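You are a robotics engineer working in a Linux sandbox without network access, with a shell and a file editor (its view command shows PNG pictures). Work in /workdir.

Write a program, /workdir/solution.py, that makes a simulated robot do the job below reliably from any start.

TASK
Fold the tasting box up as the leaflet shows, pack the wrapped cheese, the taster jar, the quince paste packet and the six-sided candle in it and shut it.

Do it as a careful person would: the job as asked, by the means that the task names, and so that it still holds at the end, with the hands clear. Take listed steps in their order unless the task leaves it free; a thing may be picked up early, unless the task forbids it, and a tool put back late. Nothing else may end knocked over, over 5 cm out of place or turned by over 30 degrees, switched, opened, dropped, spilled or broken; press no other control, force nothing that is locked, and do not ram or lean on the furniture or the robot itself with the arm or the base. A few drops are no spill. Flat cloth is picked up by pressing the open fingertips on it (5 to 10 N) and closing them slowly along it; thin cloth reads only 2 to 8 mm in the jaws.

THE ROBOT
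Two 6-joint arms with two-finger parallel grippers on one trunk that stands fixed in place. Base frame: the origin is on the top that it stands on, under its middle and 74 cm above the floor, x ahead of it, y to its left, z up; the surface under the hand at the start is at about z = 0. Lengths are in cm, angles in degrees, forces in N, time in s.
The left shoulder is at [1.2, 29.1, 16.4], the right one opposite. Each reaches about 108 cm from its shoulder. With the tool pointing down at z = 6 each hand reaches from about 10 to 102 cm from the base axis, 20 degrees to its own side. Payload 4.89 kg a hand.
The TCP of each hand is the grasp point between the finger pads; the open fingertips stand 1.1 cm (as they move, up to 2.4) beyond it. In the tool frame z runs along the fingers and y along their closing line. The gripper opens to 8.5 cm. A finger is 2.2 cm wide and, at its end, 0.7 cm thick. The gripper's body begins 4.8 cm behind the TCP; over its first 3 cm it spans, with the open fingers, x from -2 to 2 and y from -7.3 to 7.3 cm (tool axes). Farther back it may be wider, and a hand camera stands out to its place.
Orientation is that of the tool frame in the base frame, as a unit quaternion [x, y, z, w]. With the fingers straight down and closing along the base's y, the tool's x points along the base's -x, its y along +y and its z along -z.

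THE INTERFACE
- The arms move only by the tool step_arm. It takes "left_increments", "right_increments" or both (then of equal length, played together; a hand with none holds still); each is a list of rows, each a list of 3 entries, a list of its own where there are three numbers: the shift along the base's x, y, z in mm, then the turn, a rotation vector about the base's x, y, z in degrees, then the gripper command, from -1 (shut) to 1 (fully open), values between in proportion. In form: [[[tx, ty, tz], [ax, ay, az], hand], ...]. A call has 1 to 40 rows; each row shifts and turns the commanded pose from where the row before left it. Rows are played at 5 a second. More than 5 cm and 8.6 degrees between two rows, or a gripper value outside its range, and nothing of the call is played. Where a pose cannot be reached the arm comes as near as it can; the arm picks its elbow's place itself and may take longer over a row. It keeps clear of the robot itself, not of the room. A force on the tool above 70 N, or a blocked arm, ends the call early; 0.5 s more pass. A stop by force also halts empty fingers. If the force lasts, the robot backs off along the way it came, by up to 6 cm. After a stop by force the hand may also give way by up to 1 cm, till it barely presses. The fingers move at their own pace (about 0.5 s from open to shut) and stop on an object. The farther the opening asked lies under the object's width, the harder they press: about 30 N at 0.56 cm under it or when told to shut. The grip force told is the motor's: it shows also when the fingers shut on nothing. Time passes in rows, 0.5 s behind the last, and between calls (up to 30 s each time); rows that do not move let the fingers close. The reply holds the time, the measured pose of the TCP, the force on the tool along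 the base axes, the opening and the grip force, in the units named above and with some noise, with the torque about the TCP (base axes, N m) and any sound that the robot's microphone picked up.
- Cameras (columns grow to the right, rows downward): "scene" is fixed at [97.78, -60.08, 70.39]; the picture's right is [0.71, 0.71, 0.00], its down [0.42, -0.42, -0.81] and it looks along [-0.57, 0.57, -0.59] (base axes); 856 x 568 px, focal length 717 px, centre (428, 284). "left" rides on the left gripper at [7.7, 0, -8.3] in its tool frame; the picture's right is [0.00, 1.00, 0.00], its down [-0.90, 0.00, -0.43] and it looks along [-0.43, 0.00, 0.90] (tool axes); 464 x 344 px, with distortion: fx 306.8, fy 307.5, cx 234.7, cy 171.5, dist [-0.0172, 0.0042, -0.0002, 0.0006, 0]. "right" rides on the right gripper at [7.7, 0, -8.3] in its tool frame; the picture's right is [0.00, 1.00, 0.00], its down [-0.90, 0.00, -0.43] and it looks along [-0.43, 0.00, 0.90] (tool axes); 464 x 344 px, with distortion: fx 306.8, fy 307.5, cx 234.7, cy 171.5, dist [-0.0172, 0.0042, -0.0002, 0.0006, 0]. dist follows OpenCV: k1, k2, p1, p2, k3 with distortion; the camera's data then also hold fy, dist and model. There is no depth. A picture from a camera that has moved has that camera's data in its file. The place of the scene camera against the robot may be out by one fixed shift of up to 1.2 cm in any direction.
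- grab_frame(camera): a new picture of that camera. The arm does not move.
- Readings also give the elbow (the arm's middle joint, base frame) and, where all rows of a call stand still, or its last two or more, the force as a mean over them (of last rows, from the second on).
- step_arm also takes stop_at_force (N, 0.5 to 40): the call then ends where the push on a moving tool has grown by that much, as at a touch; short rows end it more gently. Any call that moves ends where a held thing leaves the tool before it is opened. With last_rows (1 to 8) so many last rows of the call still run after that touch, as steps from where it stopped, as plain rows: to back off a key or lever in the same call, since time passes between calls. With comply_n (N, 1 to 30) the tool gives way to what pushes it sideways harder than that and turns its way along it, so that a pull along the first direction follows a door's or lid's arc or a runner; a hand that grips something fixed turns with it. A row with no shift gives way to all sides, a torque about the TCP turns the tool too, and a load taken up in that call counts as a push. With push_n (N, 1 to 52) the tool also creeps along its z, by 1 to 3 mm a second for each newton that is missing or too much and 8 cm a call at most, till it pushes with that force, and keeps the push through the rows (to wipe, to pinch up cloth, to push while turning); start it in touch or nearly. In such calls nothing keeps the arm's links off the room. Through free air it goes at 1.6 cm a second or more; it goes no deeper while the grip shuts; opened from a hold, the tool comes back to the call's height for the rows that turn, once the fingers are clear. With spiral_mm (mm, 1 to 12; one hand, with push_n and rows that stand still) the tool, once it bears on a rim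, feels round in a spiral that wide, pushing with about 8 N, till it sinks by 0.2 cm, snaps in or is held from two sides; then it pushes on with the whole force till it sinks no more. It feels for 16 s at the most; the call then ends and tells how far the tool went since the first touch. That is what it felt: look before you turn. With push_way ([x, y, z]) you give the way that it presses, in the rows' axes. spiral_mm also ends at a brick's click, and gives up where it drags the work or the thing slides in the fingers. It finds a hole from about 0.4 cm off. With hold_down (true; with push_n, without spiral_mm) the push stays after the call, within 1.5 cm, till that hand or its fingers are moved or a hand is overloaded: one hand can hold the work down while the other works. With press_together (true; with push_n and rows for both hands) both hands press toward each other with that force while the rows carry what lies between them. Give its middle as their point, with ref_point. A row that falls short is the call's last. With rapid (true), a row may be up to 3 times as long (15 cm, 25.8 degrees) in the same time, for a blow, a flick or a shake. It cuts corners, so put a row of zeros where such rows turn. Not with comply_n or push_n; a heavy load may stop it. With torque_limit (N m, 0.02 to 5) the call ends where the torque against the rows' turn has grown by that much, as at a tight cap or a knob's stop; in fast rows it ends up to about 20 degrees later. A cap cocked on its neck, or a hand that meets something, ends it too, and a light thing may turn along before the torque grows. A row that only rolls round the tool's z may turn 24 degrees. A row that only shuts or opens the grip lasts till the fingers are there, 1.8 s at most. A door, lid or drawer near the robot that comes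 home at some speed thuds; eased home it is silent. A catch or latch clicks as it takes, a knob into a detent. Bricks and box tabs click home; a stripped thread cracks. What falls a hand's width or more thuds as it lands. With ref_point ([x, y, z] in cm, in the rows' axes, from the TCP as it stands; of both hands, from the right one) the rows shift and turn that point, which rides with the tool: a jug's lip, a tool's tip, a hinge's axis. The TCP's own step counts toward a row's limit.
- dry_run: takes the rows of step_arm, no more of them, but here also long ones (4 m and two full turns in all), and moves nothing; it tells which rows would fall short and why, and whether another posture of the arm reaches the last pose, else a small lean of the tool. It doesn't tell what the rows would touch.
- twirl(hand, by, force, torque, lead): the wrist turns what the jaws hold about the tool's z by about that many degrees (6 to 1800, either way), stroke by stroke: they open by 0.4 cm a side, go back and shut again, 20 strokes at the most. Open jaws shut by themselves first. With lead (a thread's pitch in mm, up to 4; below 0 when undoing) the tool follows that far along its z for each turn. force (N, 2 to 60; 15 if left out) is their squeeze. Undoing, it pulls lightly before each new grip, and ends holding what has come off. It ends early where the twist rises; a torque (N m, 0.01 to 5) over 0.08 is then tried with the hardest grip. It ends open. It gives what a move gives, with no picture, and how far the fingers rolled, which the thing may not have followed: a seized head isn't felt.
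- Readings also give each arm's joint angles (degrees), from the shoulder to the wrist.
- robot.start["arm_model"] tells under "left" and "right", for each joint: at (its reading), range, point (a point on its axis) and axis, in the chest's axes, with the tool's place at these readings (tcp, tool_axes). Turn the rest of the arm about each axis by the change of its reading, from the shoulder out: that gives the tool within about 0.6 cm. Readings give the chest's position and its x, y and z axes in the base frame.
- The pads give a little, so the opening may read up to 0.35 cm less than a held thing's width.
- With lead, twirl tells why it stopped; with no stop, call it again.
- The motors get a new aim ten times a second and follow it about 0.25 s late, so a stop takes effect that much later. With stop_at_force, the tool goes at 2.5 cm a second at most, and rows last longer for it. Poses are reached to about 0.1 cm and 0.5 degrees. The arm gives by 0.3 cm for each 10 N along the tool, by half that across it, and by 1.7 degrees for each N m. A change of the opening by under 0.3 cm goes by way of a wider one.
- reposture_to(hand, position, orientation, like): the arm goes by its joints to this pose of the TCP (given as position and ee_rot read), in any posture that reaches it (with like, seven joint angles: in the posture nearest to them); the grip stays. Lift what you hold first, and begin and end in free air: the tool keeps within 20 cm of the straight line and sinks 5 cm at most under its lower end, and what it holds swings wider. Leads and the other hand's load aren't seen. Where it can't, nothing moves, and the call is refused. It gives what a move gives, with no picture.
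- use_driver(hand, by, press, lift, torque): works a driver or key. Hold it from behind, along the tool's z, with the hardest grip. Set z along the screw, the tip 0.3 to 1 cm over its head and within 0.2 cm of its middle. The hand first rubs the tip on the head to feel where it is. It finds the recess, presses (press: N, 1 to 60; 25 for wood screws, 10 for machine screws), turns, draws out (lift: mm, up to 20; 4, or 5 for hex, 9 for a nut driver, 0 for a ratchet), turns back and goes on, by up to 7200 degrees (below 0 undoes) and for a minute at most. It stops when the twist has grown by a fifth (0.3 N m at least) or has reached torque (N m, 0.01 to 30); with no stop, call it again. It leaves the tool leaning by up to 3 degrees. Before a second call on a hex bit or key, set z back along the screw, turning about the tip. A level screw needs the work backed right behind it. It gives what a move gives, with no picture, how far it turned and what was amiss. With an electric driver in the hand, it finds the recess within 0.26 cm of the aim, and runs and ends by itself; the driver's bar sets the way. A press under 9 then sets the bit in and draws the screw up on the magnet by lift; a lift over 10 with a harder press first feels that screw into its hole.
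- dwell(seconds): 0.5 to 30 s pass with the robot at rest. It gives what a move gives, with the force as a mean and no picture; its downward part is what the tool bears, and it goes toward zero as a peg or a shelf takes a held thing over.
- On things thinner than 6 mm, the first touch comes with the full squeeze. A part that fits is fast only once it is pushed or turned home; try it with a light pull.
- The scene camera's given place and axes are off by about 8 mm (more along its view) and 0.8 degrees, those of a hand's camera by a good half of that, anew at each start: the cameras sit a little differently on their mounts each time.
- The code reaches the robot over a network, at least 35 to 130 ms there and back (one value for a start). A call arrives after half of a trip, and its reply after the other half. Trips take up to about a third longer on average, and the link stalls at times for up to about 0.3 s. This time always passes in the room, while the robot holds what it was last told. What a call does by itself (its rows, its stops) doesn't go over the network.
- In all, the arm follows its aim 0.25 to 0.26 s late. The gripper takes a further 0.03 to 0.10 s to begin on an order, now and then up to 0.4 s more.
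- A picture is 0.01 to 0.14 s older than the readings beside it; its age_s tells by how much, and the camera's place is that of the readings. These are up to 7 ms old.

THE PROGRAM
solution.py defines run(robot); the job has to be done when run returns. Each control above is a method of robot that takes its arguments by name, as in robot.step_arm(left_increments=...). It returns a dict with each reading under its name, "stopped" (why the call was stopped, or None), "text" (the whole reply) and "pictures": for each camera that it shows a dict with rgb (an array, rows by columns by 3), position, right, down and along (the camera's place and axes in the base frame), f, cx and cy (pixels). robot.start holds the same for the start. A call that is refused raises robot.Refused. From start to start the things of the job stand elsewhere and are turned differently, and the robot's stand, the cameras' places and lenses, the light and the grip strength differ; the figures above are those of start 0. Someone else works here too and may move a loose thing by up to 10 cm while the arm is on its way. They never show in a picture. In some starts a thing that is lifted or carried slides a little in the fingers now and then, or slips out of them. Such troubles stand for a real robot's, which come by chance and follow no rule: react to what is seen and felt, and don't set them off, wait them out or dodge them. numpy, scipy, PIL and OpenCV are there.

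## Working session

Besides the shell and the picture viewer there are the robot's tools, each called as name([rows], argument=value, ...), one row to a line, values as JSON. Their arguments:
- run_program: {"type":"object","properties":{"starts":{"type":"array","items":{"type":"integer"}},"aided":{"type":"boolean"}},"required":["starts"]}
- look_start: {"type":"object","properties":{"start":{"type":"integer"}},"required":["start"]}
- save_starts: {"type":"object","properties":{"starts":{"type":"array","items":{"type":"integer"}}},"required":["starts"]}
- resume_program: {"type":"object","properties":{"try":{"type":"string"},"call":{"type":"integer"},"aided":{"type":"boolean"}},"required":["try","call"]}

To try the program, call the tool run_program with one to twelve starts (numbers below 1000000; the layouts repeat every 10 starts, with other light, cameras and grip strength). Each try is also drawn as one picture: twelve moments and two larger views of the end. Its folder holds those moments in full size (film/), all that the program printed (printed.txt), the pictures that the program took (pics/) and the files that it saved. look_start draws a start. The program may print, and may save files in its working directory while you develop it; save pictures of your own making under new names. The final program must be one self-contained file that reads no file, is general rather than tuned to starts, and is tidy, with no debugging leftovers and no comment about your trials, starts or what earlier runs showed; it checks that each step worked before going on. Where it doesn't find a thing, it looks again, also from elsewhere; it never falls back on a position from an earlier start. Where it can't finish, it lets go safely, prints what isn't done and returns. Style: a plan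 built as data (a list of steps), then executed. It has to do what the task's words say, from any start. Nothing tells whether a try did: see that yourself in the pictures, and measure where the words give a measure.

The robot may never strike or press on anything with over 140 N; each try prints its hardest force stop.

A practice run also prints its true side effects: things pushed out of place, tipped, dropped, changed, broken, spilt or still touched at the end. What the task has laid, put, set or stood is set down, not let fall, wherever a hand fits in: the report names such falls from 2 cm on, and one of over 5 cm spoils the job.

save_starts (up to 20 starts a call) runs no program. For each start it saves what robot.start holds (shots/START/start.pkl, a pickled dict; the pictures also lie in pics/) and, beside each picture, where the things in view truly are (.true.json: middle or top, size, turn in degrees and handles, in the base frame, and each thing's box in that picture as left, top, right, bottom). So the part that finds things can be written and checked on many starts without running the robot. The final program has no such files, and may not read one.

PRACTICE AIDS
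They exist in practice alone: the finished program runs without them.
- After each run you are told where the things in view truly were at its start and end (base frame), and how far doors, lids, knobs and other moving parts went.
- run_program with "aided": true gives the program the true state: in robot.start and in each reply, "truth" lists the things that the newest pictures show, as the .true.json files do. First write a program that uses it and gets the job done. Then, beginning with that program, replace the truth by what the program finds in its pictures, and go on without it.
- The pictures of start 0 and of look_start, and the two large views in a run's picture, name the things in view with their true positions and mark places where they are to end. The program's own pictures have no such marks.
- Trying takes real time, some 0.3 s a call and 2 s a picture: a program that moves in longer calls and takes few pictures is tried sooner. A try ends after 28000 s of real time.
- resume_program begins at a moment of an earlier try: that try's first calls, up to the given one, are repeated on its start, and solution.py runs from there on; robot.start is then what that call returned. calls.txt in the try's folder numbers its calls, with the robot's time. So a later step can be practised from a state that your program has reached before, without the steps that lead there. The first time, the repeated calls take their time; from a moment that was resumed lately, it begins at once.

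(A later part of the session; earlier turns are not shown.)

View /workdir/v/top.png

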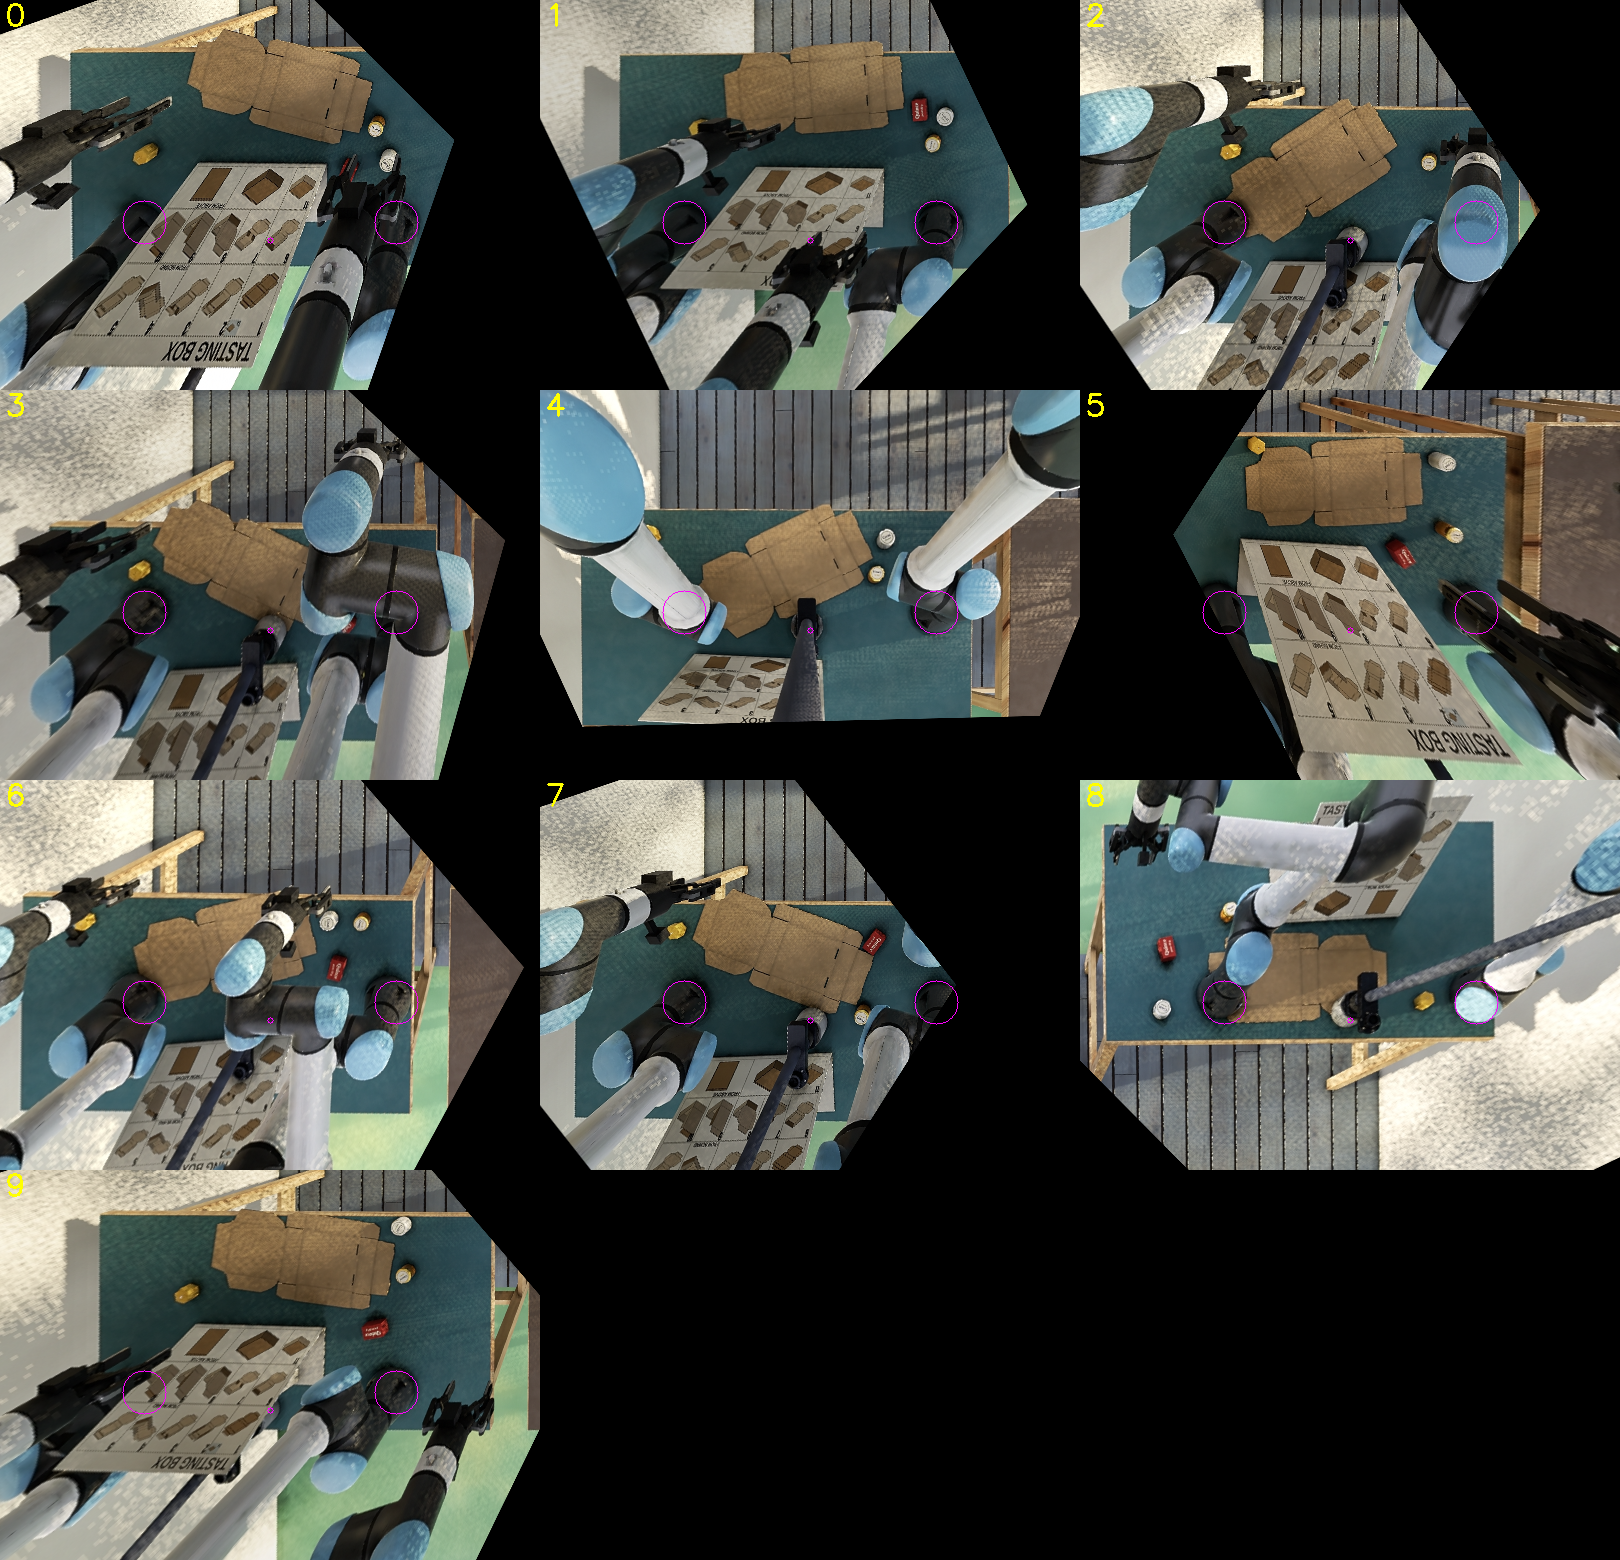

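```bash
mkdir -p /workdir/dev; cd /workdir; cat > dev/xlib.py <<'E'
import numpy as np, time
from scipy.spatial.transform import Rotation as Rot
np.set_printoptions(precision=2, suppress=True, linewidth=200)
def unit(v):
    v=np.asarray(v,float); return v/np.linalg.norm(v)
def rot(axis,deg): return Rot.from_rotvec(unit(axis)*np.radians(deg)).as_matrix()
def tool(z,x=None,y=None):
    z=unit(z)
    if x is not None:
        x=np.asarray(x,float); x=unit(x-z*(x@z)); y=np.cross(z,x)
    else:
        y=np.asarray(y,float); y=unit(y-z*(y@z)); x=np.cross(y,z)
    return np.column_stack([x,y,z])
class X:
    def __init__(s,robot):
        s.r=robot; s.last=robot.start; s.cmd={}; s.g={}; s.truth={}
        for h in ('left','right'):
            s.sync(h); w=s.last[h+'_grip_width']; s.g[h]=1.0 if w>8.3 else -1.0 if w<0.6 else w/4.25-1
        s.note(robot.start)
    def sync(s,h): s.cmd[h]=s.pose(h)
    def pose(s,h): return np.array(s.last[h+'_position']),Rot.from_quat(s.last[h+'_ee_rot']).as_matrix()
    def note(s,r):
        t=r.get('truth')
        if t:
            if isinstance(t,dict): t=t.get('things',t)
            for o in t: s.truth[o['name']]=dict(o,clock=r.get('clock',s.last.get('clock')))
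    def rows(s,h,way,mm,dg):
        p,R=s.cmd[h]; out=[]
        for w in way:
            q,Q=np.asarray(w[0],float),w[1]
            g=w[2] if len(w)>2 else s.g[h]
            rv=Rot.from_matrix(Q@R.T).as_rotvec(degrees=True); d=(q-p)*10
            n=max(1,int(np.ceil(max(np.linalg.norm(d)/mm,np.linalg.norm(rv)/dg))))
            out+=[[list(d/n),list(rv/n),g]]*n; p,R=q,Q; s.g[h]=g
        s.cmd[h]=(p,R); return out
    def go(s,left=None,right=None,mm=30,dg=7,hold=0,**kw):
        rows={h:s.rows(h,w,mm,dg) for h,w in (('left',left),('right',right)) if w}
        n=max(len(v) for v in rows.values())+hold
        for h in rows: rows[h]+=[[[0,0,0],[0,0,0],s.g[h]]]*(n-len(rows[h]))
        for i in range(0,n,40):
            s.last=s.r.step_arm(**{h+'_increments':v[i:i+40] for h,v in rows.items()},**kw); s.note(s.last)
            if s.last['stopped']:
                print('STOPPED',s.last['stopped'])
                for h in rows: s.sync(h)
                break
        return s.last
    def grab(s,c):
        r=s.r.grab_frame(camera=c); s.note(r); return r
    def show(s,tag='',hs=('left','right')):
        print(tag,'t=%.1f'%s.last['clock'],*[f"{h[0]}: {np.array(s.last[h+'_position'])} e{np.array(s.last[h+'_position'])-s.cmd[h][0]} F{np.array(s.last[h+'_ft_force'])} w{s.last[h+'_grip_width']}" for h in hs])
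    def angles(s,tag=''):
        b=s.truth['tasting box']
        print('   ',tag,'box',b['centre'],b['yaw'],b['tilt'],{n[12:]:t['now'] for n,t in s.truth.items() if 'now' in t and abs(t['now'])>0.5})
    def frame(s):
        b=s.truth['tasting box']; return np.array([*b['centre'][:2],0.]),rot([0,0,1],b['yaw'])
E
cat > dev/e1.py <<'E'
def run(robot):
    import os,sys
    print(os.getcwd(),os.listdir('.')[:10],os.path.exists('/workdir/dev/xlib.py'), [m for m in dir(robot) if m[0]!='_'])
    x=X(robot); c,B=x.frame()
    D=tool([0,0,-1],x=[-1,0,0])
    r=x.go(left=[([50,25,28],D,-1)],right=[([45,-30,30],D)])
    print(r['text']); print(r.keys(), r['pictures'].keys())
    # look at the blank from above
    V=tool([-0.43,0,-0.9],x=[-1,0,0])
    r=x.go(right=[([54,-20,25],V),(c+B@[6,-12,12],V)]); x.show()
    r=x.grab('right'); print(r['text'], r.keys())
    x.go(right=[(c+B@[6,0,25],V)]); x.grab('right')
    x.go(right=[([50,-30,25],D)],left=[(c+B@[6,26,25],V)]); x.grab('left')
    # leaflet
    L=tool([-0.95,0,-0.3],x=[-0.3,0,0.95])
    x.go(left=[([50,35,28],D)])
    D2=tool([0,0,-1],x=[0,-1,0]);D3=tool([0,0,-1],x=[1,0.2,0])
    x.go(right=[([50,-20,25],D2),([50,-20,25],D3)]); x.show(); print(x.last['right_joint angles'])
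    L=tool([-0.6,0,-0.8],x=[0.8,0.1,-0.6])
    x.go(right=[([42,0,19],L)]); x.show(); print(x.last['right_joint angles']); x.grab('right')
    x.grab('scene')
E
cat dev/xlib.py dev/e1.py > solution.py
```

```text
(no output)
```

run_program(starts=[5], aided=true)

```text
start 5: the program ran to its end; ended at 19 s after 12 calls; force stops 0; side effects: none; picture: runs/002_start5/film.png
truly, at the start (base frame, cm): tasting box middle [48.5, -5.1, 0.2], turned 3.0 degrees; wrapped cheese middle [56.2, -30.7, 1.4], turned 122.0 degrees; tasting box inside top [48.5, -4.9, 0.3], turned 3.0 degrees; taster jar middle [33.1, -33.2, 1.6], turned -99.0 degrees; quince paste packet middle [25.3, -18.0, 1.2], turned -149.0 degrees; six-sided candle middle [61.3, 30.1, 1.3], turned 149.0 degrees; tasting box right front ear middle [61.0, -16.6, 0.2], turned to -0.0 degrees (shut 90.0, open 0.0); tasting box inner wall middle [49.6, -23.3, 0.2], turned to -0.0 degrees (shut 90.0, open 0.0); tasting box wall top middle [49.4, -20.4, 0.2], turned to -0.0 degrees (shut 90.0, open 0.0); tasting box front wall middle [49.2, -17.4, 0.2], turned to -0.0 degrees (shut 90.0, open 0.0); tasting box right lid wing middle [57.8, 20.0, 0.2], turned to 0.0 degrees (shut 90.0, open 0.0); tasting box lid middle [47.1, 19.0, 0.2], turned to 0.0 degrees (shut 90.0, open 0.0); tasting box right back ear middle [59.6, 7.8, 0.2], turned to 0.0 degrees (shut 90.0, open 0.0); tasting box back wall middle [47.8, 7.2, 0.2], turned to -0.0 degrees (shut 90.0, open 0.0); tasting box right side middle [60.3, -4.4, 0.2], turned to 0.0 degrees (shut 90.0, open 0.0); tasting box lid flap middle [46.4, 30.3, 0.2], turned to 0.0 degrees (shut 90.0, open 0.0)
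truly, at the end (base frame, cm): tasting box middle [48.5, -5.1, 0.2], turned 3.0 degrees; wrapped cheese middle [56.2, -30.7, 1.4], turned 122.0 degrees; tasting box inside top [48.5, -4.9, 0.3], turned 3.0 degrees; taster jar middle [33.1, -33.2, 1.6], turned -99.0 degrees; quince paste packet middle [25.3, -18.0, 1.2], turned -149.0 degrees; six-sided candle middle [61.3, 30.1, 1.3], turned 149.0 degrees; tasting box left side middle [36.7, -5.8, 0.2], turned to 0.0 degrees (shut 90.0, open 0.0); tasting box left back ear middle [36.0, 6.4, 0.2], turned to 0.0 degrees (shut 90.0, open 0.0); tasting box back wall middle [47.8, 7.2, 0.2], turned to -0.0 degrees (shut 90.0, open 0.0); tasting box left front ear middle [37.5, -18.1, 0.2], turned to -0.0 degrees (shut 90.0, open 0.0); tasting box right side middle [60.3, -4.4, 0.2], turned to 0.0 degrees (shut 90.0, open 0.0); tasting box front wall middle [49.2, -17.4, 0.2], turned to -0.0 degrees (shut 90.0, open 0.0); tasting box right back ear middle [59.6, 7.8, 0.2], turned to 0.0 degrees (shut 90.0, open 0.0); tasting box left lid wing middle [36.3, 18.7, 0.2], turned to 0.0 degrees (shut 90.0, open 0.0); tasting box lid middle [47.1, 19.0, 0.2], turned to 0.0 degrees (shut 90.0, open 0.0); leaflet middle [19.3, 14.3, 13.3], turned 84.0 degrees
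truly, parts that move: tasting box right front ear turns from 90 (shut) to 0 (open) degrees: -0 at the start, -0 to -0 on the way, -0 at the end; tasting box inner wall turns from 90 (shut) to 0 (open) degrees: -0 at the start, -0 to -0 on the way, -0 at the end; tasting box wall top turns from 90 (shut) to 0 (open) degrees: -0 at the start, -0 to -0 on the way, -0 at the end; tasting box front wall turns from 90 (shut) to 0 (open) degrees: -0 at the start, -0 to -0 on the way, -0 at the end; tasting box right lid wing turns from 90 (shut) to 0 (open) degrees: 0 at the start, 0 to 0 on the way, 0 at the end; tasting box lid turns from 90 (shut) to 0 (open) degrees: 0 at the start, 0 to 0 on the way, 0 at the end; tasting box right back ear turns from 90 (shut) to 0 (open) degrees: 0 at the start, 0 to 0 on the way, 0 at the end; tasting box back wall turns from 90 (shut) to 0 (open) degrees: -0 at the start, -0 to -0 on the way, -0 at the end
/workdir/runs/002_start5 ['.link', 'solution.py', 'printed.txt', 'pics'] True ['Refused', 'start']
clock: 2.0
left_position: [49.95, 25.01, 28.02]
left_ee_rot: [0.0, 1.0, -0.001, -0.002]
left_ft_force: [-0.9, 0.2, 0.5]
left_wrist_torque: [0.02, 0.02, 0.0]
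left_grip_width: 0.0
left_grasp_force: 33.0
left_joint angles: [4.5, -4.6, 0.0, 104.2, 99.4, 89.9, 4.5]
left_elbow: [2.48, 41.58, 58.81]
right_position: [44.91, -29.95, 29.94]
right_ee_rot: [0.0, 1.0, 0.001, 0.002]
right_ft_force: [-0.7, 0.3, -0.1]
right_wrist_torque: [0.0, 0.02, 0.0]
right_grip_width: 8.5
right_grasp_force: 0.0
right_joint angles: [-2.1, -14.5, 0.0, 109.5, 95.2, 89.9, -2.0]
right_elbow: [-4.6, -40.83, 57.57]
left joints allow a turn about the tool's z of: [180.0, -170.0]
right joints allow a turn about the tool's z of: [170.0, -170.0]
chest position: [0.01, 0.01, 16.39]
chest axes: [[1.0, 0.0, 0.0], [0.0, 1.0, 0.0], [0.0, 0.0, 1.0]]
dict_keys(['stopped', 'text', 'clock', 'left_position', 'left_ee_rot', 'left_ft_force', 'left_wrist_torque', 'left_grip_width', 'left_grasp_force', 'left_joint angles', 'left_elbow', 'right_position', 'right_ee_rot', 'right_ft_force', 'right_wrist_torque', 'right_grip_width', 'right_grasp_force', 'right_joint angles', 'right_elbow', "left joints allow a turn about the tool's z of", "right joints allow a turn about the tool's z of", 'chest position', 'chest axes', 'truth', 'pictures']) dict_keys([])
 t=4.6 l: [49.96 25.01 28.02] e[-0.04  0.01  0.02] F[ 0.3  0.3 -1. ] w0.0 r: [ 55.07 -16.71  11.99] e[-0.05  0.06 -0.01] F[ 0.3  0.1 -0.5] w8.5
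taken dict_keys(['stopped', 'text', 'taken', 'truth', 'pictures'])
 t=16.8 l: [49.95 35.04 27.95] e[-0.05  0.04 -0.05] F[-0.7 -0.2 -0.2] w0.0 r: [ 49.95 -19.92  25.  ] e[-0.05  0.08  0.  ] F[-0.6 -0.4 -0.6] w8.5
[10.9, -1.0, 0.0, 105.3, 104.5, 90.1, -175.5]
 t=19.0 l: [49.95 35.05 27.95] e[-0.05  0.05 -0.05] F[ 0.3 -0.3 -0.2] w0.0 r: [41.96  0.22 19.02] e[-0.04  0.22  0.02] F[ 0.  -0.6 -1.4] w8.5
[28.2, 25.8, 0.0, 80.1, 72.2, 73.7, -157.4]
```

```bash
cd /workdir; ls runs/002_start5 runs/002_start5/*/; cat runs/002_start5/calls.txt | cut -c1-200; python3 - <<'E'
from PIL import Image
import glob
f=sorted(x for x in glob.glob('runs/002_start5/pics/*.png') if 'scene' not in x and '000' not in x)
W=Image.new('RGB',(1856,1376))
for j,x in enumerate(f[:4]): W.paste(Image.open(x).resize((928,688),Image.LANCZOS),((j%2)*928,(j//2)*688))
W.save('v/a.png')
E
```

```text
runs/002_start5:
calls.txt
film
film.png
pics
printed.txt
solution.py

runs/002_start5/film/:
00_0s.png
01_0s.png
02_6s.png
03_6s.png
04_6s.png
05_17s.png
06_17s.png
07_19s.png
08_19s.png
09_19s.png
10_19s.png
11_19s.png

runs/002_start5/pics/:
000_left.json
000_left.png
000_right.json
000_right.png
000_scene.json
000_scene.png
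003_right.json
003_right.png
006_right.json
006_right.png
008_left.json
008_left.png
013_right.json
013_right.png
014_scene.json
014_scene.png
1 2.0 s step_arm
2 4.6 s step_arm
3 4.7 s grab_frame
4 6.5 s step_arm
5 6.5 s grab_frame
6 8.9 s step_arm
7 9.0 s grab_frame
8 10.6 s step_arm
9 16.8 s step_arm
10 19.0 s step_arm
11 19.0 s grab_frame
12 19.1 s grab_frame
```

View /workdir/v/a.png

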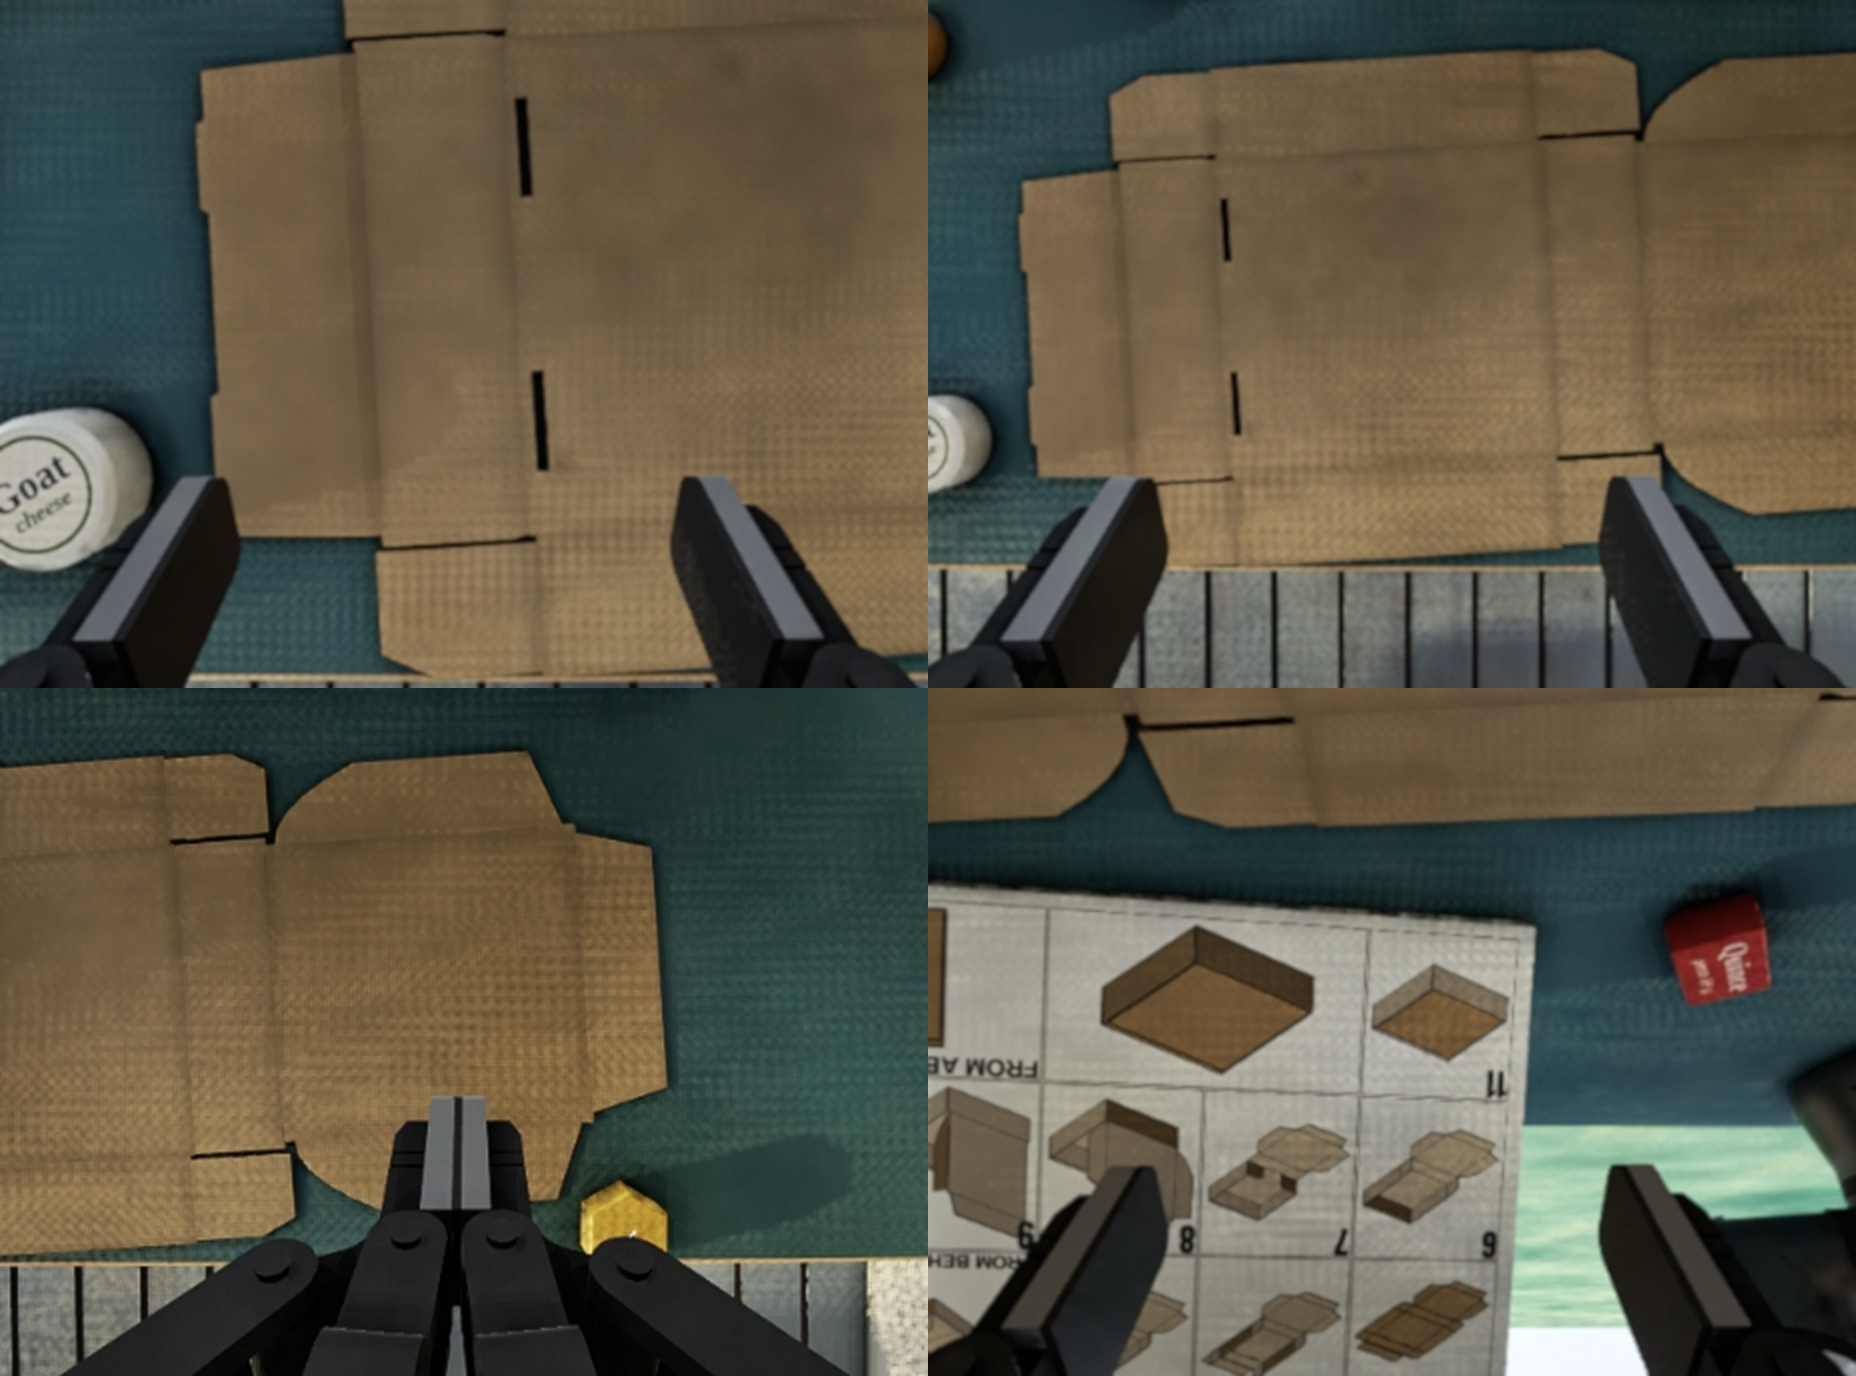

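```bash
cd /workdir; cat > dev/rect.py <<'E'
import json,numpy as np,cv2
def load(path):
    p=json.load(open(path+'.json'));p={k:np.array(v) if isinstance(v,list) else v for k,v in p.items()};p['rgb']=cv2.imread(path+'.png')[:,:,::-1].copy();return p
def proj(p,P):
    D=P-p['position'];z=D@p['along'];x=(D@p['right'])/z;y=(D@p['down'])/z
    if 'dist' in p:
        k1,k2,p1,p2,k3=p['dist'];r=x*x+y*y;s=1+k1*r+k2*r*r+k3*r**3
        x,y=x*s+2*p1*x*y+p2*(r+2*x*x),y*s+p1*(r+2*y*y)+2*p2*x*y
    return p['cx']+p['f']*x,p['cy']+p.get('fy',p['f'])*y
E
python3 - <<'E'
import sys;sys.path.insert(0,'/workdir/dev')
from rect import *
a=np.radians(3);B=np.array([[np.cos(a),-np.sin(a),0],[np.sin(a),np.cos(a),0],[0,0,1]]);c=np.array([48.5,-5.1,0])
k=26;outs=[]
for n in ['006_right','008_left']:
    p=load('/workdir/runs/002_start5/pics/'+n)
    xs=np.arange(-16,12,1/k);ys=np.arange(-23,40,1/k);X,Y=np.meshgrid(xs,ys,indexing='ij')
    u,v=proj(p,np.stack([X,Y,0*X+.3],-1)@B.T+c)
    im=cv2.remap(p['rgb'],u.astype('f'),v.astype('f'),cv2.INTER_CUBIC)
    for x in range(-16,12):
        for y in range(-23,40):
            cv2.circle(im,((y+23)*k,(x+16)*k),2 if x%5==0 and y%5==0 else 1,(255,255,0) if x%5==0 and y%5==0 else (255,255,255),-1)
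    for y in range(-20,40,5): cv2.putText(im,str(y),((y+23)*k,12),0,.5,(255,255,0),1)
    for x in range(-15,12,5): cv2.putText(im,str(x),(0,(x+16)*k),0,.5,(255,255,0),1)
    outs.append(im)
im=outs[0].copy();im[:,k*35:]=outs[1][:,k*35:]
cv2.imwrite('/workdir/v/a.png',im[:,:,::-1])
E
cat > dev/e2.py <<'E'
def run(robot):
    x=X(robot); c,B=x.frame()
    def P(tip,z,xd,g=-1):
        R=B@tool(z,x=xd); return (c+B@np.array(tip,float)-2.4*R[:,2],R,g)
    zl=[0,-np.sin(.6),-np.cos(.6)]
    x.go(left=[P([0,16,22],zl,[0,1,0])],right=[P([-5,-22,25],[0,0,-1],[-1,0,0])]); x.show()
    x.go(left=[P([0,6,2],zl,[0,1,0])]); x.show()
    x.go(left=[P([0,6,-1],zl,[0,1,0])],mm=4,stop_at_force=6); x.show('touch'); print(x.last['text'][:300])
    x.go(left=[x.cmd['left']],hold=3); x.show('still')
    p,R=x.cmd['left']; x.go(left=[(p-[0,0,.3],R)],hold=3); x.show('press')
    zr=[0,0,-1]; xr=[0,-1,0]
    x.go(right=[P([18,-5,15],zr,xr),P([18,-5,-1,],zr,xr)]); x.show('beside')
    x.grab('scene'); x.angles()
    # friction lift from the edge, vertical finger
    def arc(a,r): return [9.12+r*np.cos(np.radians(a))+0.7,-5,0.15+r*np.sin(np.radians(a))-0.5]
    x.go(right=[P(arc(0,6),zr,xr)],mm=10)
    for r in (5.5,5.3,5.1):
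        x.go(right=[P(arc(0,r),zr,xr)],mm=3,hold=3); x.show(f'r{r}'); x.angles()
    for a in (5,10,20,30,45):
        x.go(right=[P(arc(a,5.1),zr,xr)],mm=3,hold=3); x.show(f'a{a}',['right']); x.angles()
    x.grab('scene'); x.angles()
    x.go(right=[P([17,-5,3],zr,xr)],mm=10,hold=3); x.angles('released')
    robot.dwell(seconds=5); x.grab('scene'); x.angles('5s')
E
cat dev/xlib.py dev/e2.py > solution.py
```

```text
(no output)
```

View /workdir/v/a.png

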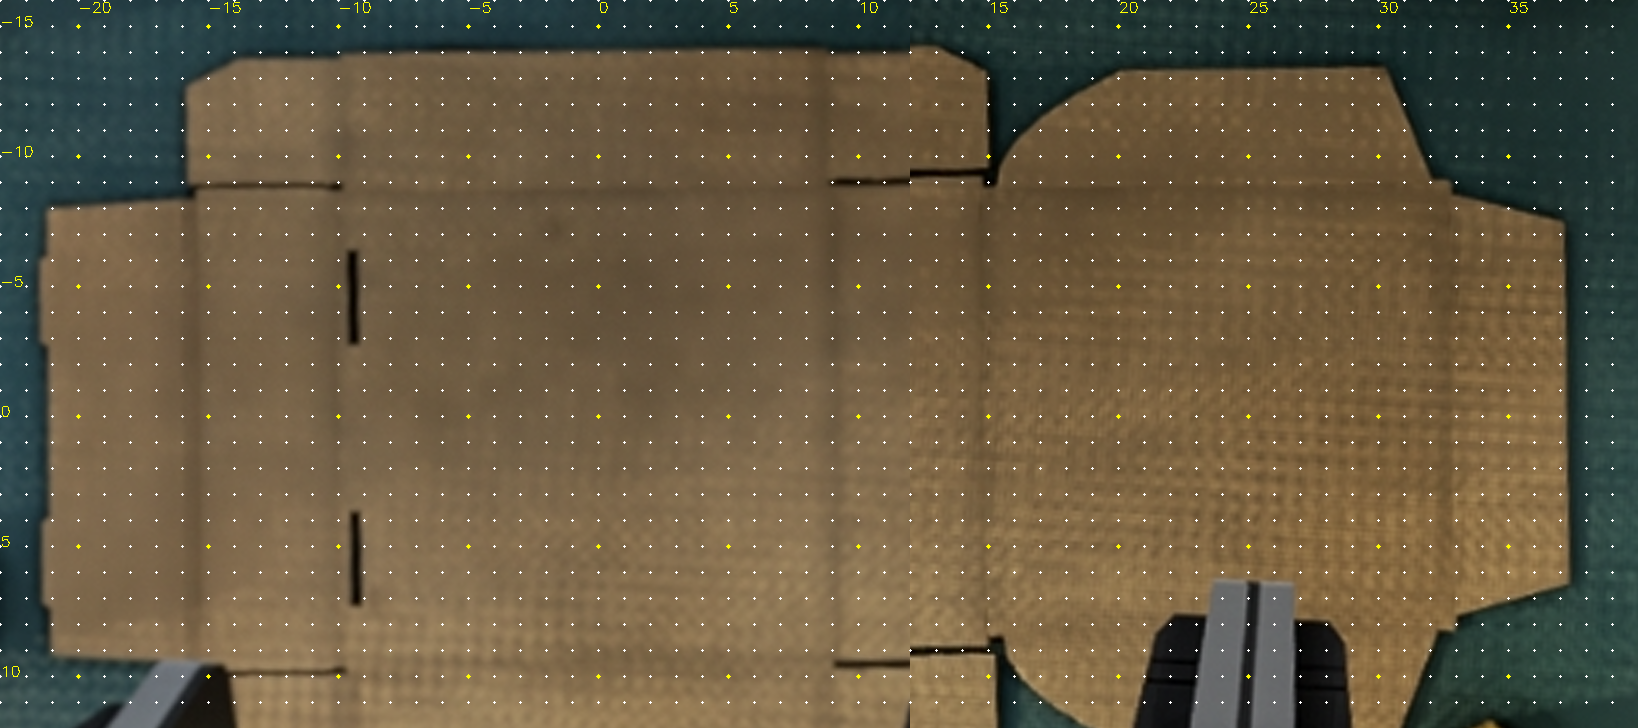

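run_program(starts=[1], aided=true)

```text
start 1: the program ran to its end; ended at 37 s after 20 calls; force stops 0; side effects: tasting box is still touched; picture: runs/003_start1/film.png
truly, at the start (base frame, cm): tasting box middle [52.5, -8.8, 0.2], turned 4.0 degrees; wrapped cheese middle [42.9, -44.1, 1.4], turned -136.0 degrees; tasting box inside top [52.5, -8.7, 0.3], turned 4.0 degrees; taster jar middle [34.4, -40.1, 1.6], turned -14.0 degrees; quince paste packet middle [45.2, -35.8, 1.2], turned 4.0 degrees; six-sided candle middle [39.9, 36.2, 1.3], turned 111.0 degrees; tasting box back wall middle [51.6, 3.5, 0.2], turned to -0.0 degrees (shut 90.0, open 0.0); tasting box left back ear middle [39.8, 2.5, 0.2], turned to 0.0 degrees (shut 90.0, open 0.0); tasting box left side middle [40.7, -9.7, 0.2], turned to 0.0 degrees (shut 90.0, open 0.0); tasting box right back ear middle [63.4, 4.2, 0.2], turned to 0.0 degrees (shut 90.0, open 0.0); tasting box lid middle [50.8, 15.2, 0.2], turned to 0.0 degrees (shut 90.0, open 0.0); tasting box right side middle [64.3, -8.0, 0.2], turned to -0.0 degrees (shut 90.0, open 0.0); tasting box left lid wing middle [40.0, 14.8, 0.2], turned to 0.0 degrees (shut 90.0, open 0.0); tasting box front wall middle [53.4, -21.1, 0.2], turned to -0.0 degrees (shut 90.0, open 0.0); tasting box left front ear middle [41.6, -21.9, 0.2], turned to -0.0 degrees (shut 90.0, open 0.0); tasting box wall top middle [53.6, -24.1, 0.2], turned to -0.0 degrees (shut 90.0, open 0.0)
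truly, at the end (base frame, cm): tasting box middle [52.4, -8.9, 0.2], turned 4.0 degrees; wrapped cheese middle [42.9, -44.1, 1.4], turned -136.0 degrees; tasting box inside top [52.4, -8.7, 0.3], turned 4.0 degrees; taster jar middle [34.4, -40.1, 1.6], turned -14.0 degrees; quince paste packet middle [45.2, -35.8, 1.2], turned 4.0 degrees; tasting box back wall middle [51.6, 3.4, 0.2], turned to 0.0 degrees (shut 90.0, open 0.0); tasting box right side middle [64.2, -8.1, 0.2], turned to 1.2 degrees (shut 90.0, open 0.0); tasting box right front ear middle [65.0, -20.4, 0.2], turned to 0.0 degrees (shut 90.0, open 0.0); tasting box right back ear middle [63.4, 4.1, 0.2], turned to 0.1 degrees (shut 90.0, open 0.0); tasting box left back ear middle [39.9, 2.6, 0.2], turned to 0.0 degrees (shut 90.0, open 0.0); tasting box left side middle [40.6, -9.6, 0.2], turned to 0.0 degrees (shut 90.0, open 0.0); tasting box lid middle [50.9, 15.2, 0.2], turned to -0.0 degrees (shut 90.0, open 0.0); tasting box front wall middle [53.2, -21.2, 0.2], turned to -0.0 degrees (shut 90.0, open 0.0); tasting box right lid wing middle [61.7, 16.2, 0.2], turned to 0.0 degrees (shut 90.0, open 0.0); tasting box left lid wing middle [40.1, 14.9, 0.2], turned to 0.0 degrees (shut 90.0, open 0.0); tasting box wall top middle [53.4, -24.1, 0.2], turned to -0.0 degrees (shut 90.0, open 0.0)
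truly, parts that move: tasting box back wall turns from 90 (shut) to 0 (open) degrees: -0 at the start, -0 to -0 on the way, 0 at the end; tasting box left back ear turns from 90 (shut) to 0 (open) degrees: 0 at the start, 0 to 0 on the way, 0 at the end; tasting box left side turns from 90 (shut) to 0 (open) degrees: 0 at the start, 0 to 0 on the way, 0 at the end; tasting box right back ear turns from 90 (shut) to 0 (open) degrees: 0 at the start, 0 to 0.1 on the way, 0.1 at the end; tasting box lid turns from 90 (shut) to 0 (open) degrees: 0 at the start, 0 to 0 on the way, -0 at the end; tasting box right side turns from 90 (shut) to 0 (open) degrees: -0 at the start, -0.1 to 3.1 on the way, 1.2 at the end; tasting box left lid wing turns from 90 (shut) to 0 (open) degrees: 0 at the start, 0 to 0 on the way, 0 at the end; tasting box front wall turns from 90 (shut) to 0 (open) degrees: -0 at the start, -0 to -0 on the way, -0 at the end
.04] F[ 0.  -0.9  0.3] w0.02
STOPPED stopped in row 5 (left hand): the force on the tool changed by as much as was asked; the commanded pose now lies on the row's line, as far along as the tool got
touch t=7.2 l: [52.07 -1.52  2.88] e[0. 0. 0.] F[-0.4  0.2  1.2] w0.0 r: [ 49.02 -31.01  27.36] e[-0.03  0.09 -0.04] F[-0.3 -0.1  1.5] w0.02
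clock: 7.2
left_position: [52.07, -1.52, 2.88]
left_ee_rot: [0.652, 0.698, -0.201, 0.215]
left_ft_force: [-0.4, 0.2, 1.2]
left_wrist_torque: [0.07, 0.01, 0.02]
left_grip_width: 0.0
left_grasp_force: 14.8
left_joint angles: [19.2, 30.2, 0.0, 116.7, 161.9, 58.7, -62.7]
left_elbow: [26.24, 34.33, 53.2]
still t=8.6 l: [52.07 -1.52  2.88] e[0. 0. 0.] F[ 0.4  0.8 -0.2] w0.0 r: [ 49.02 -31.01  27.36] e[-0.03  0.09 -0.04] F[ 0.1 -0.4  0.1] w0.02
press t=10.1 l: [52.07 -1.52  2.85] e[0.   0.   0.27] F[-1.5 -0.3  7. ] w0.0 r: [ 49.02 -31.01  27.37] e[-0.03  0.09 -0.03] F[-1.5  0.8 -0.3] w0.02
beside t=14.5 l: [52.07 -1.52  2.86] e[0.   0.   0.28] F[-2.2  0.   7.7] w0.0 r: [ 70.74 -12.39   1.4 ] e[-0.06  0.14  0.  ] F[-0.5 -0.2  0.4] w0.02
     box [52.5, -8.8, 0.2] 4.0 0 {}
r5.5 t=17.4 l: [52.05 -1.51  2.86] e[-0.02  0.01  0.28] F[-1.6  1.1  7.5] w0.0 r: [ 68.24 -12.63   2.08] e[0.11 0.09 0.03] F[ 4.1 -1.1  1.9] w0.02
     box [52.4, -8.8, 0.2] 4.0 0 {}
r5.3 t=19.0 l: [52.05 -1.51  2.86] e[-0.02  0.01  0.28] F[-2.2  1.7  6.4] w0.0 r: [ 67.94 -12.59   2.11] e[0.01 0.14 0.06] F[1.7 0.4 3.3] w0.02
     box [52.4, -8.8, 0.2] 4.0 0 {}
r5.1 t=20.5 l: [52.05 -1.51  2.86] e[-0.02  0.01  0.28] F[-2.1  1.5  7. ] w0.0 r: [ 67.76 -12.59   2.12] e[0.03 0.16 0.07] F[2.4 0.  2.2] w0.02
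     box [52.4, -8.8, 0.2] 4.0 0 {}
a5 t=22.1 r: [ 67.72 -12.59   2.42] e[ 0.01  0.16 -0.07] F[-0.6 -1.  -0.1] w0.02
     box [52.4, -8.8, 0.2] 4.0 0 {'right side': 3.1}
a10 t=23.7 r: [ 67.63 -12.69   2.9 ] e[-0.03  0.06 -0.04] F[ 0.3 -0.6  0.2] w0.02
     box [52.4, -8.9, 0.2] 4.0 0 {'right side': 1.2}
a20 t=25.5 r: [ 67.43 -12.66   3.74] e[ 0.    0.11 -0.05] F[ 0.7  0.  -0.4] w0.02
     box [52.4, -8.9, 0.2] 4.0 0 {'right side': 1.2}
a30 t=27.3 r: [ 67.01 -12.68   4.56] e[-0.04  0.11 -0.04] F[ 0.8  0.6 -0.8] w0.02
     box [52.4, -8.9, 0.2] 4.0 0 {'right side': 1.2}
a45 t=29.6 r: [ 66.17 -12.71   5.63] e[-0.07  0.14 -0.03] F[ 0.9  0.  -0.1] w0.02
     box [52.4, -8.9, 0.2] 4.0 0 {'right side': 1.2}
     box [52.4, -8.9, 0.2] 4.0 0 {'right side': 1.2}
    released box [52.4, -8.9, 0.2] 4.0 0 {'right side': 1.2}
    5s box [52.4, -8.9, 0.2] 4.0 0 {'right side': 1.2}
```

```bash
cd /workdir; cat > dev/e3.py <<'E'
def run(robot):
    x=X(robot); c,B=x.frame()
    def W(tip,z,xd,g=-1):
        R=tool(z,x=xd); return (np.array(tip,float)-2.4*R[:,2],R,g)
    def P(tip,z,xd,g=-1):
        R=B@tool(z,x=xd); return (c+B@np.array(tip,float)-2.4*R[:,2],R,g)
    import io,contextlib
    def touch(h,d,f=4):
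        p,R=x.cmd[h]
        with contextlib.redirect_stdout(io.StringIO()):
            r=x.go(**{h:[(p+np.array(d),R)]},mm=1.5,stop_at_force=f)
        return np.array(r[h+'_position']) if r['stopped'] else None
    zl=[0,-np.sin(.6),-np.cos(.6)]; dn=[0,0,-1]
    x.go(left=[P([0,16,22],zl,[0,1,0])],right=[W([40,-45,25],dn,[-1,0,0]),W([57,-48,15],dn,[-1,0,0])])
    x.go(right=[W([57,-48,1],dn,[-1,0,0])]); print('tip',touch('right',[0,0,-2]))
    for name,xd in (('side -x',[1,0,0]),('back',[0,-1,0])):
        x.go(right=[W([66,-48,6],dn,[0,-1,0]),W([67,-48,6],dn,xd)])
        e=64.5
        for d in (.15,.3,.6,1,1.5,2,3,4,5,6):
            x.go(right=[W([e+1.5,-48,-d],dn,xd)])
            p=touch('right',[-5,0,0]); print(name,d,p,x.last['right_ft_force'])
            if p is not None: e=p[0]
            x.go(right=[W([e+1.5,-48,-d],dn,xd)])
        x.go(right=[W([e+1.5,-48,6],dn,xd)])
    x.go(left=[P([0,6,2],zl,[0,1,0])]); touch('left',[0,0,-3]); p,R=x.cmd['left']; x.go(left=[(p-[0,0,.5],R)],hold=3); x.show('press')
    zr=[0,0,-1]; xr=[0,-1,0]
    x.go(right=[P([22,-5,15],zr,xr)]); x.grab('scene')
    zr=[-1,0,-.25]; xr=[0,0,1]
    x.go(right=[P([22,-5,5],[-.3,0,-1],xr)]); x.show(); print(x.last['right_joint angles'])
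    x.go(right=[P([20,-5,-1],[-.7,0,-.7],[0,-1,0])]); x.show(); print(x.last['right_joint angles'])
    zr=[-.7,0,-.7];xr=[0,-1,0]
    x.go(right=[P([14.2,-5,-1.2],zr,xr)],mm=10); x.show(); x.angles()
    def arc(a,off=0):
        a=np.radians(a); n=np.array([np.sin(a),0,-np.cos(a)]); return np.array([9.12,-5,.15])+4*np.array([np.cos(a),0,np.sin(a)])+n*(.15+.5+off)
    last=0
    for a in (15,30,45,60,90,110,130,150):
        x.go(right=[P(arc(b),zr,xr) for b in range(last,a+1,5)],mm=6,hold=4); x.show(f'a{a}',['right']); x.angles('held')
        last=max(0,a-70)
        x.go(right=[P(arc(b),zr,xr) for b in range(a,last-1,-5)],mm=6,hold=2); x.angles('released')
        if a in (90,): 
            for k in range(3): x.note(robot.dwell(seconds=10)); x.angles('10s')
    x.grab('scene')
E
cat dev/xlib.py dev/e3.py > solution.py
```

```text
(no output)
```

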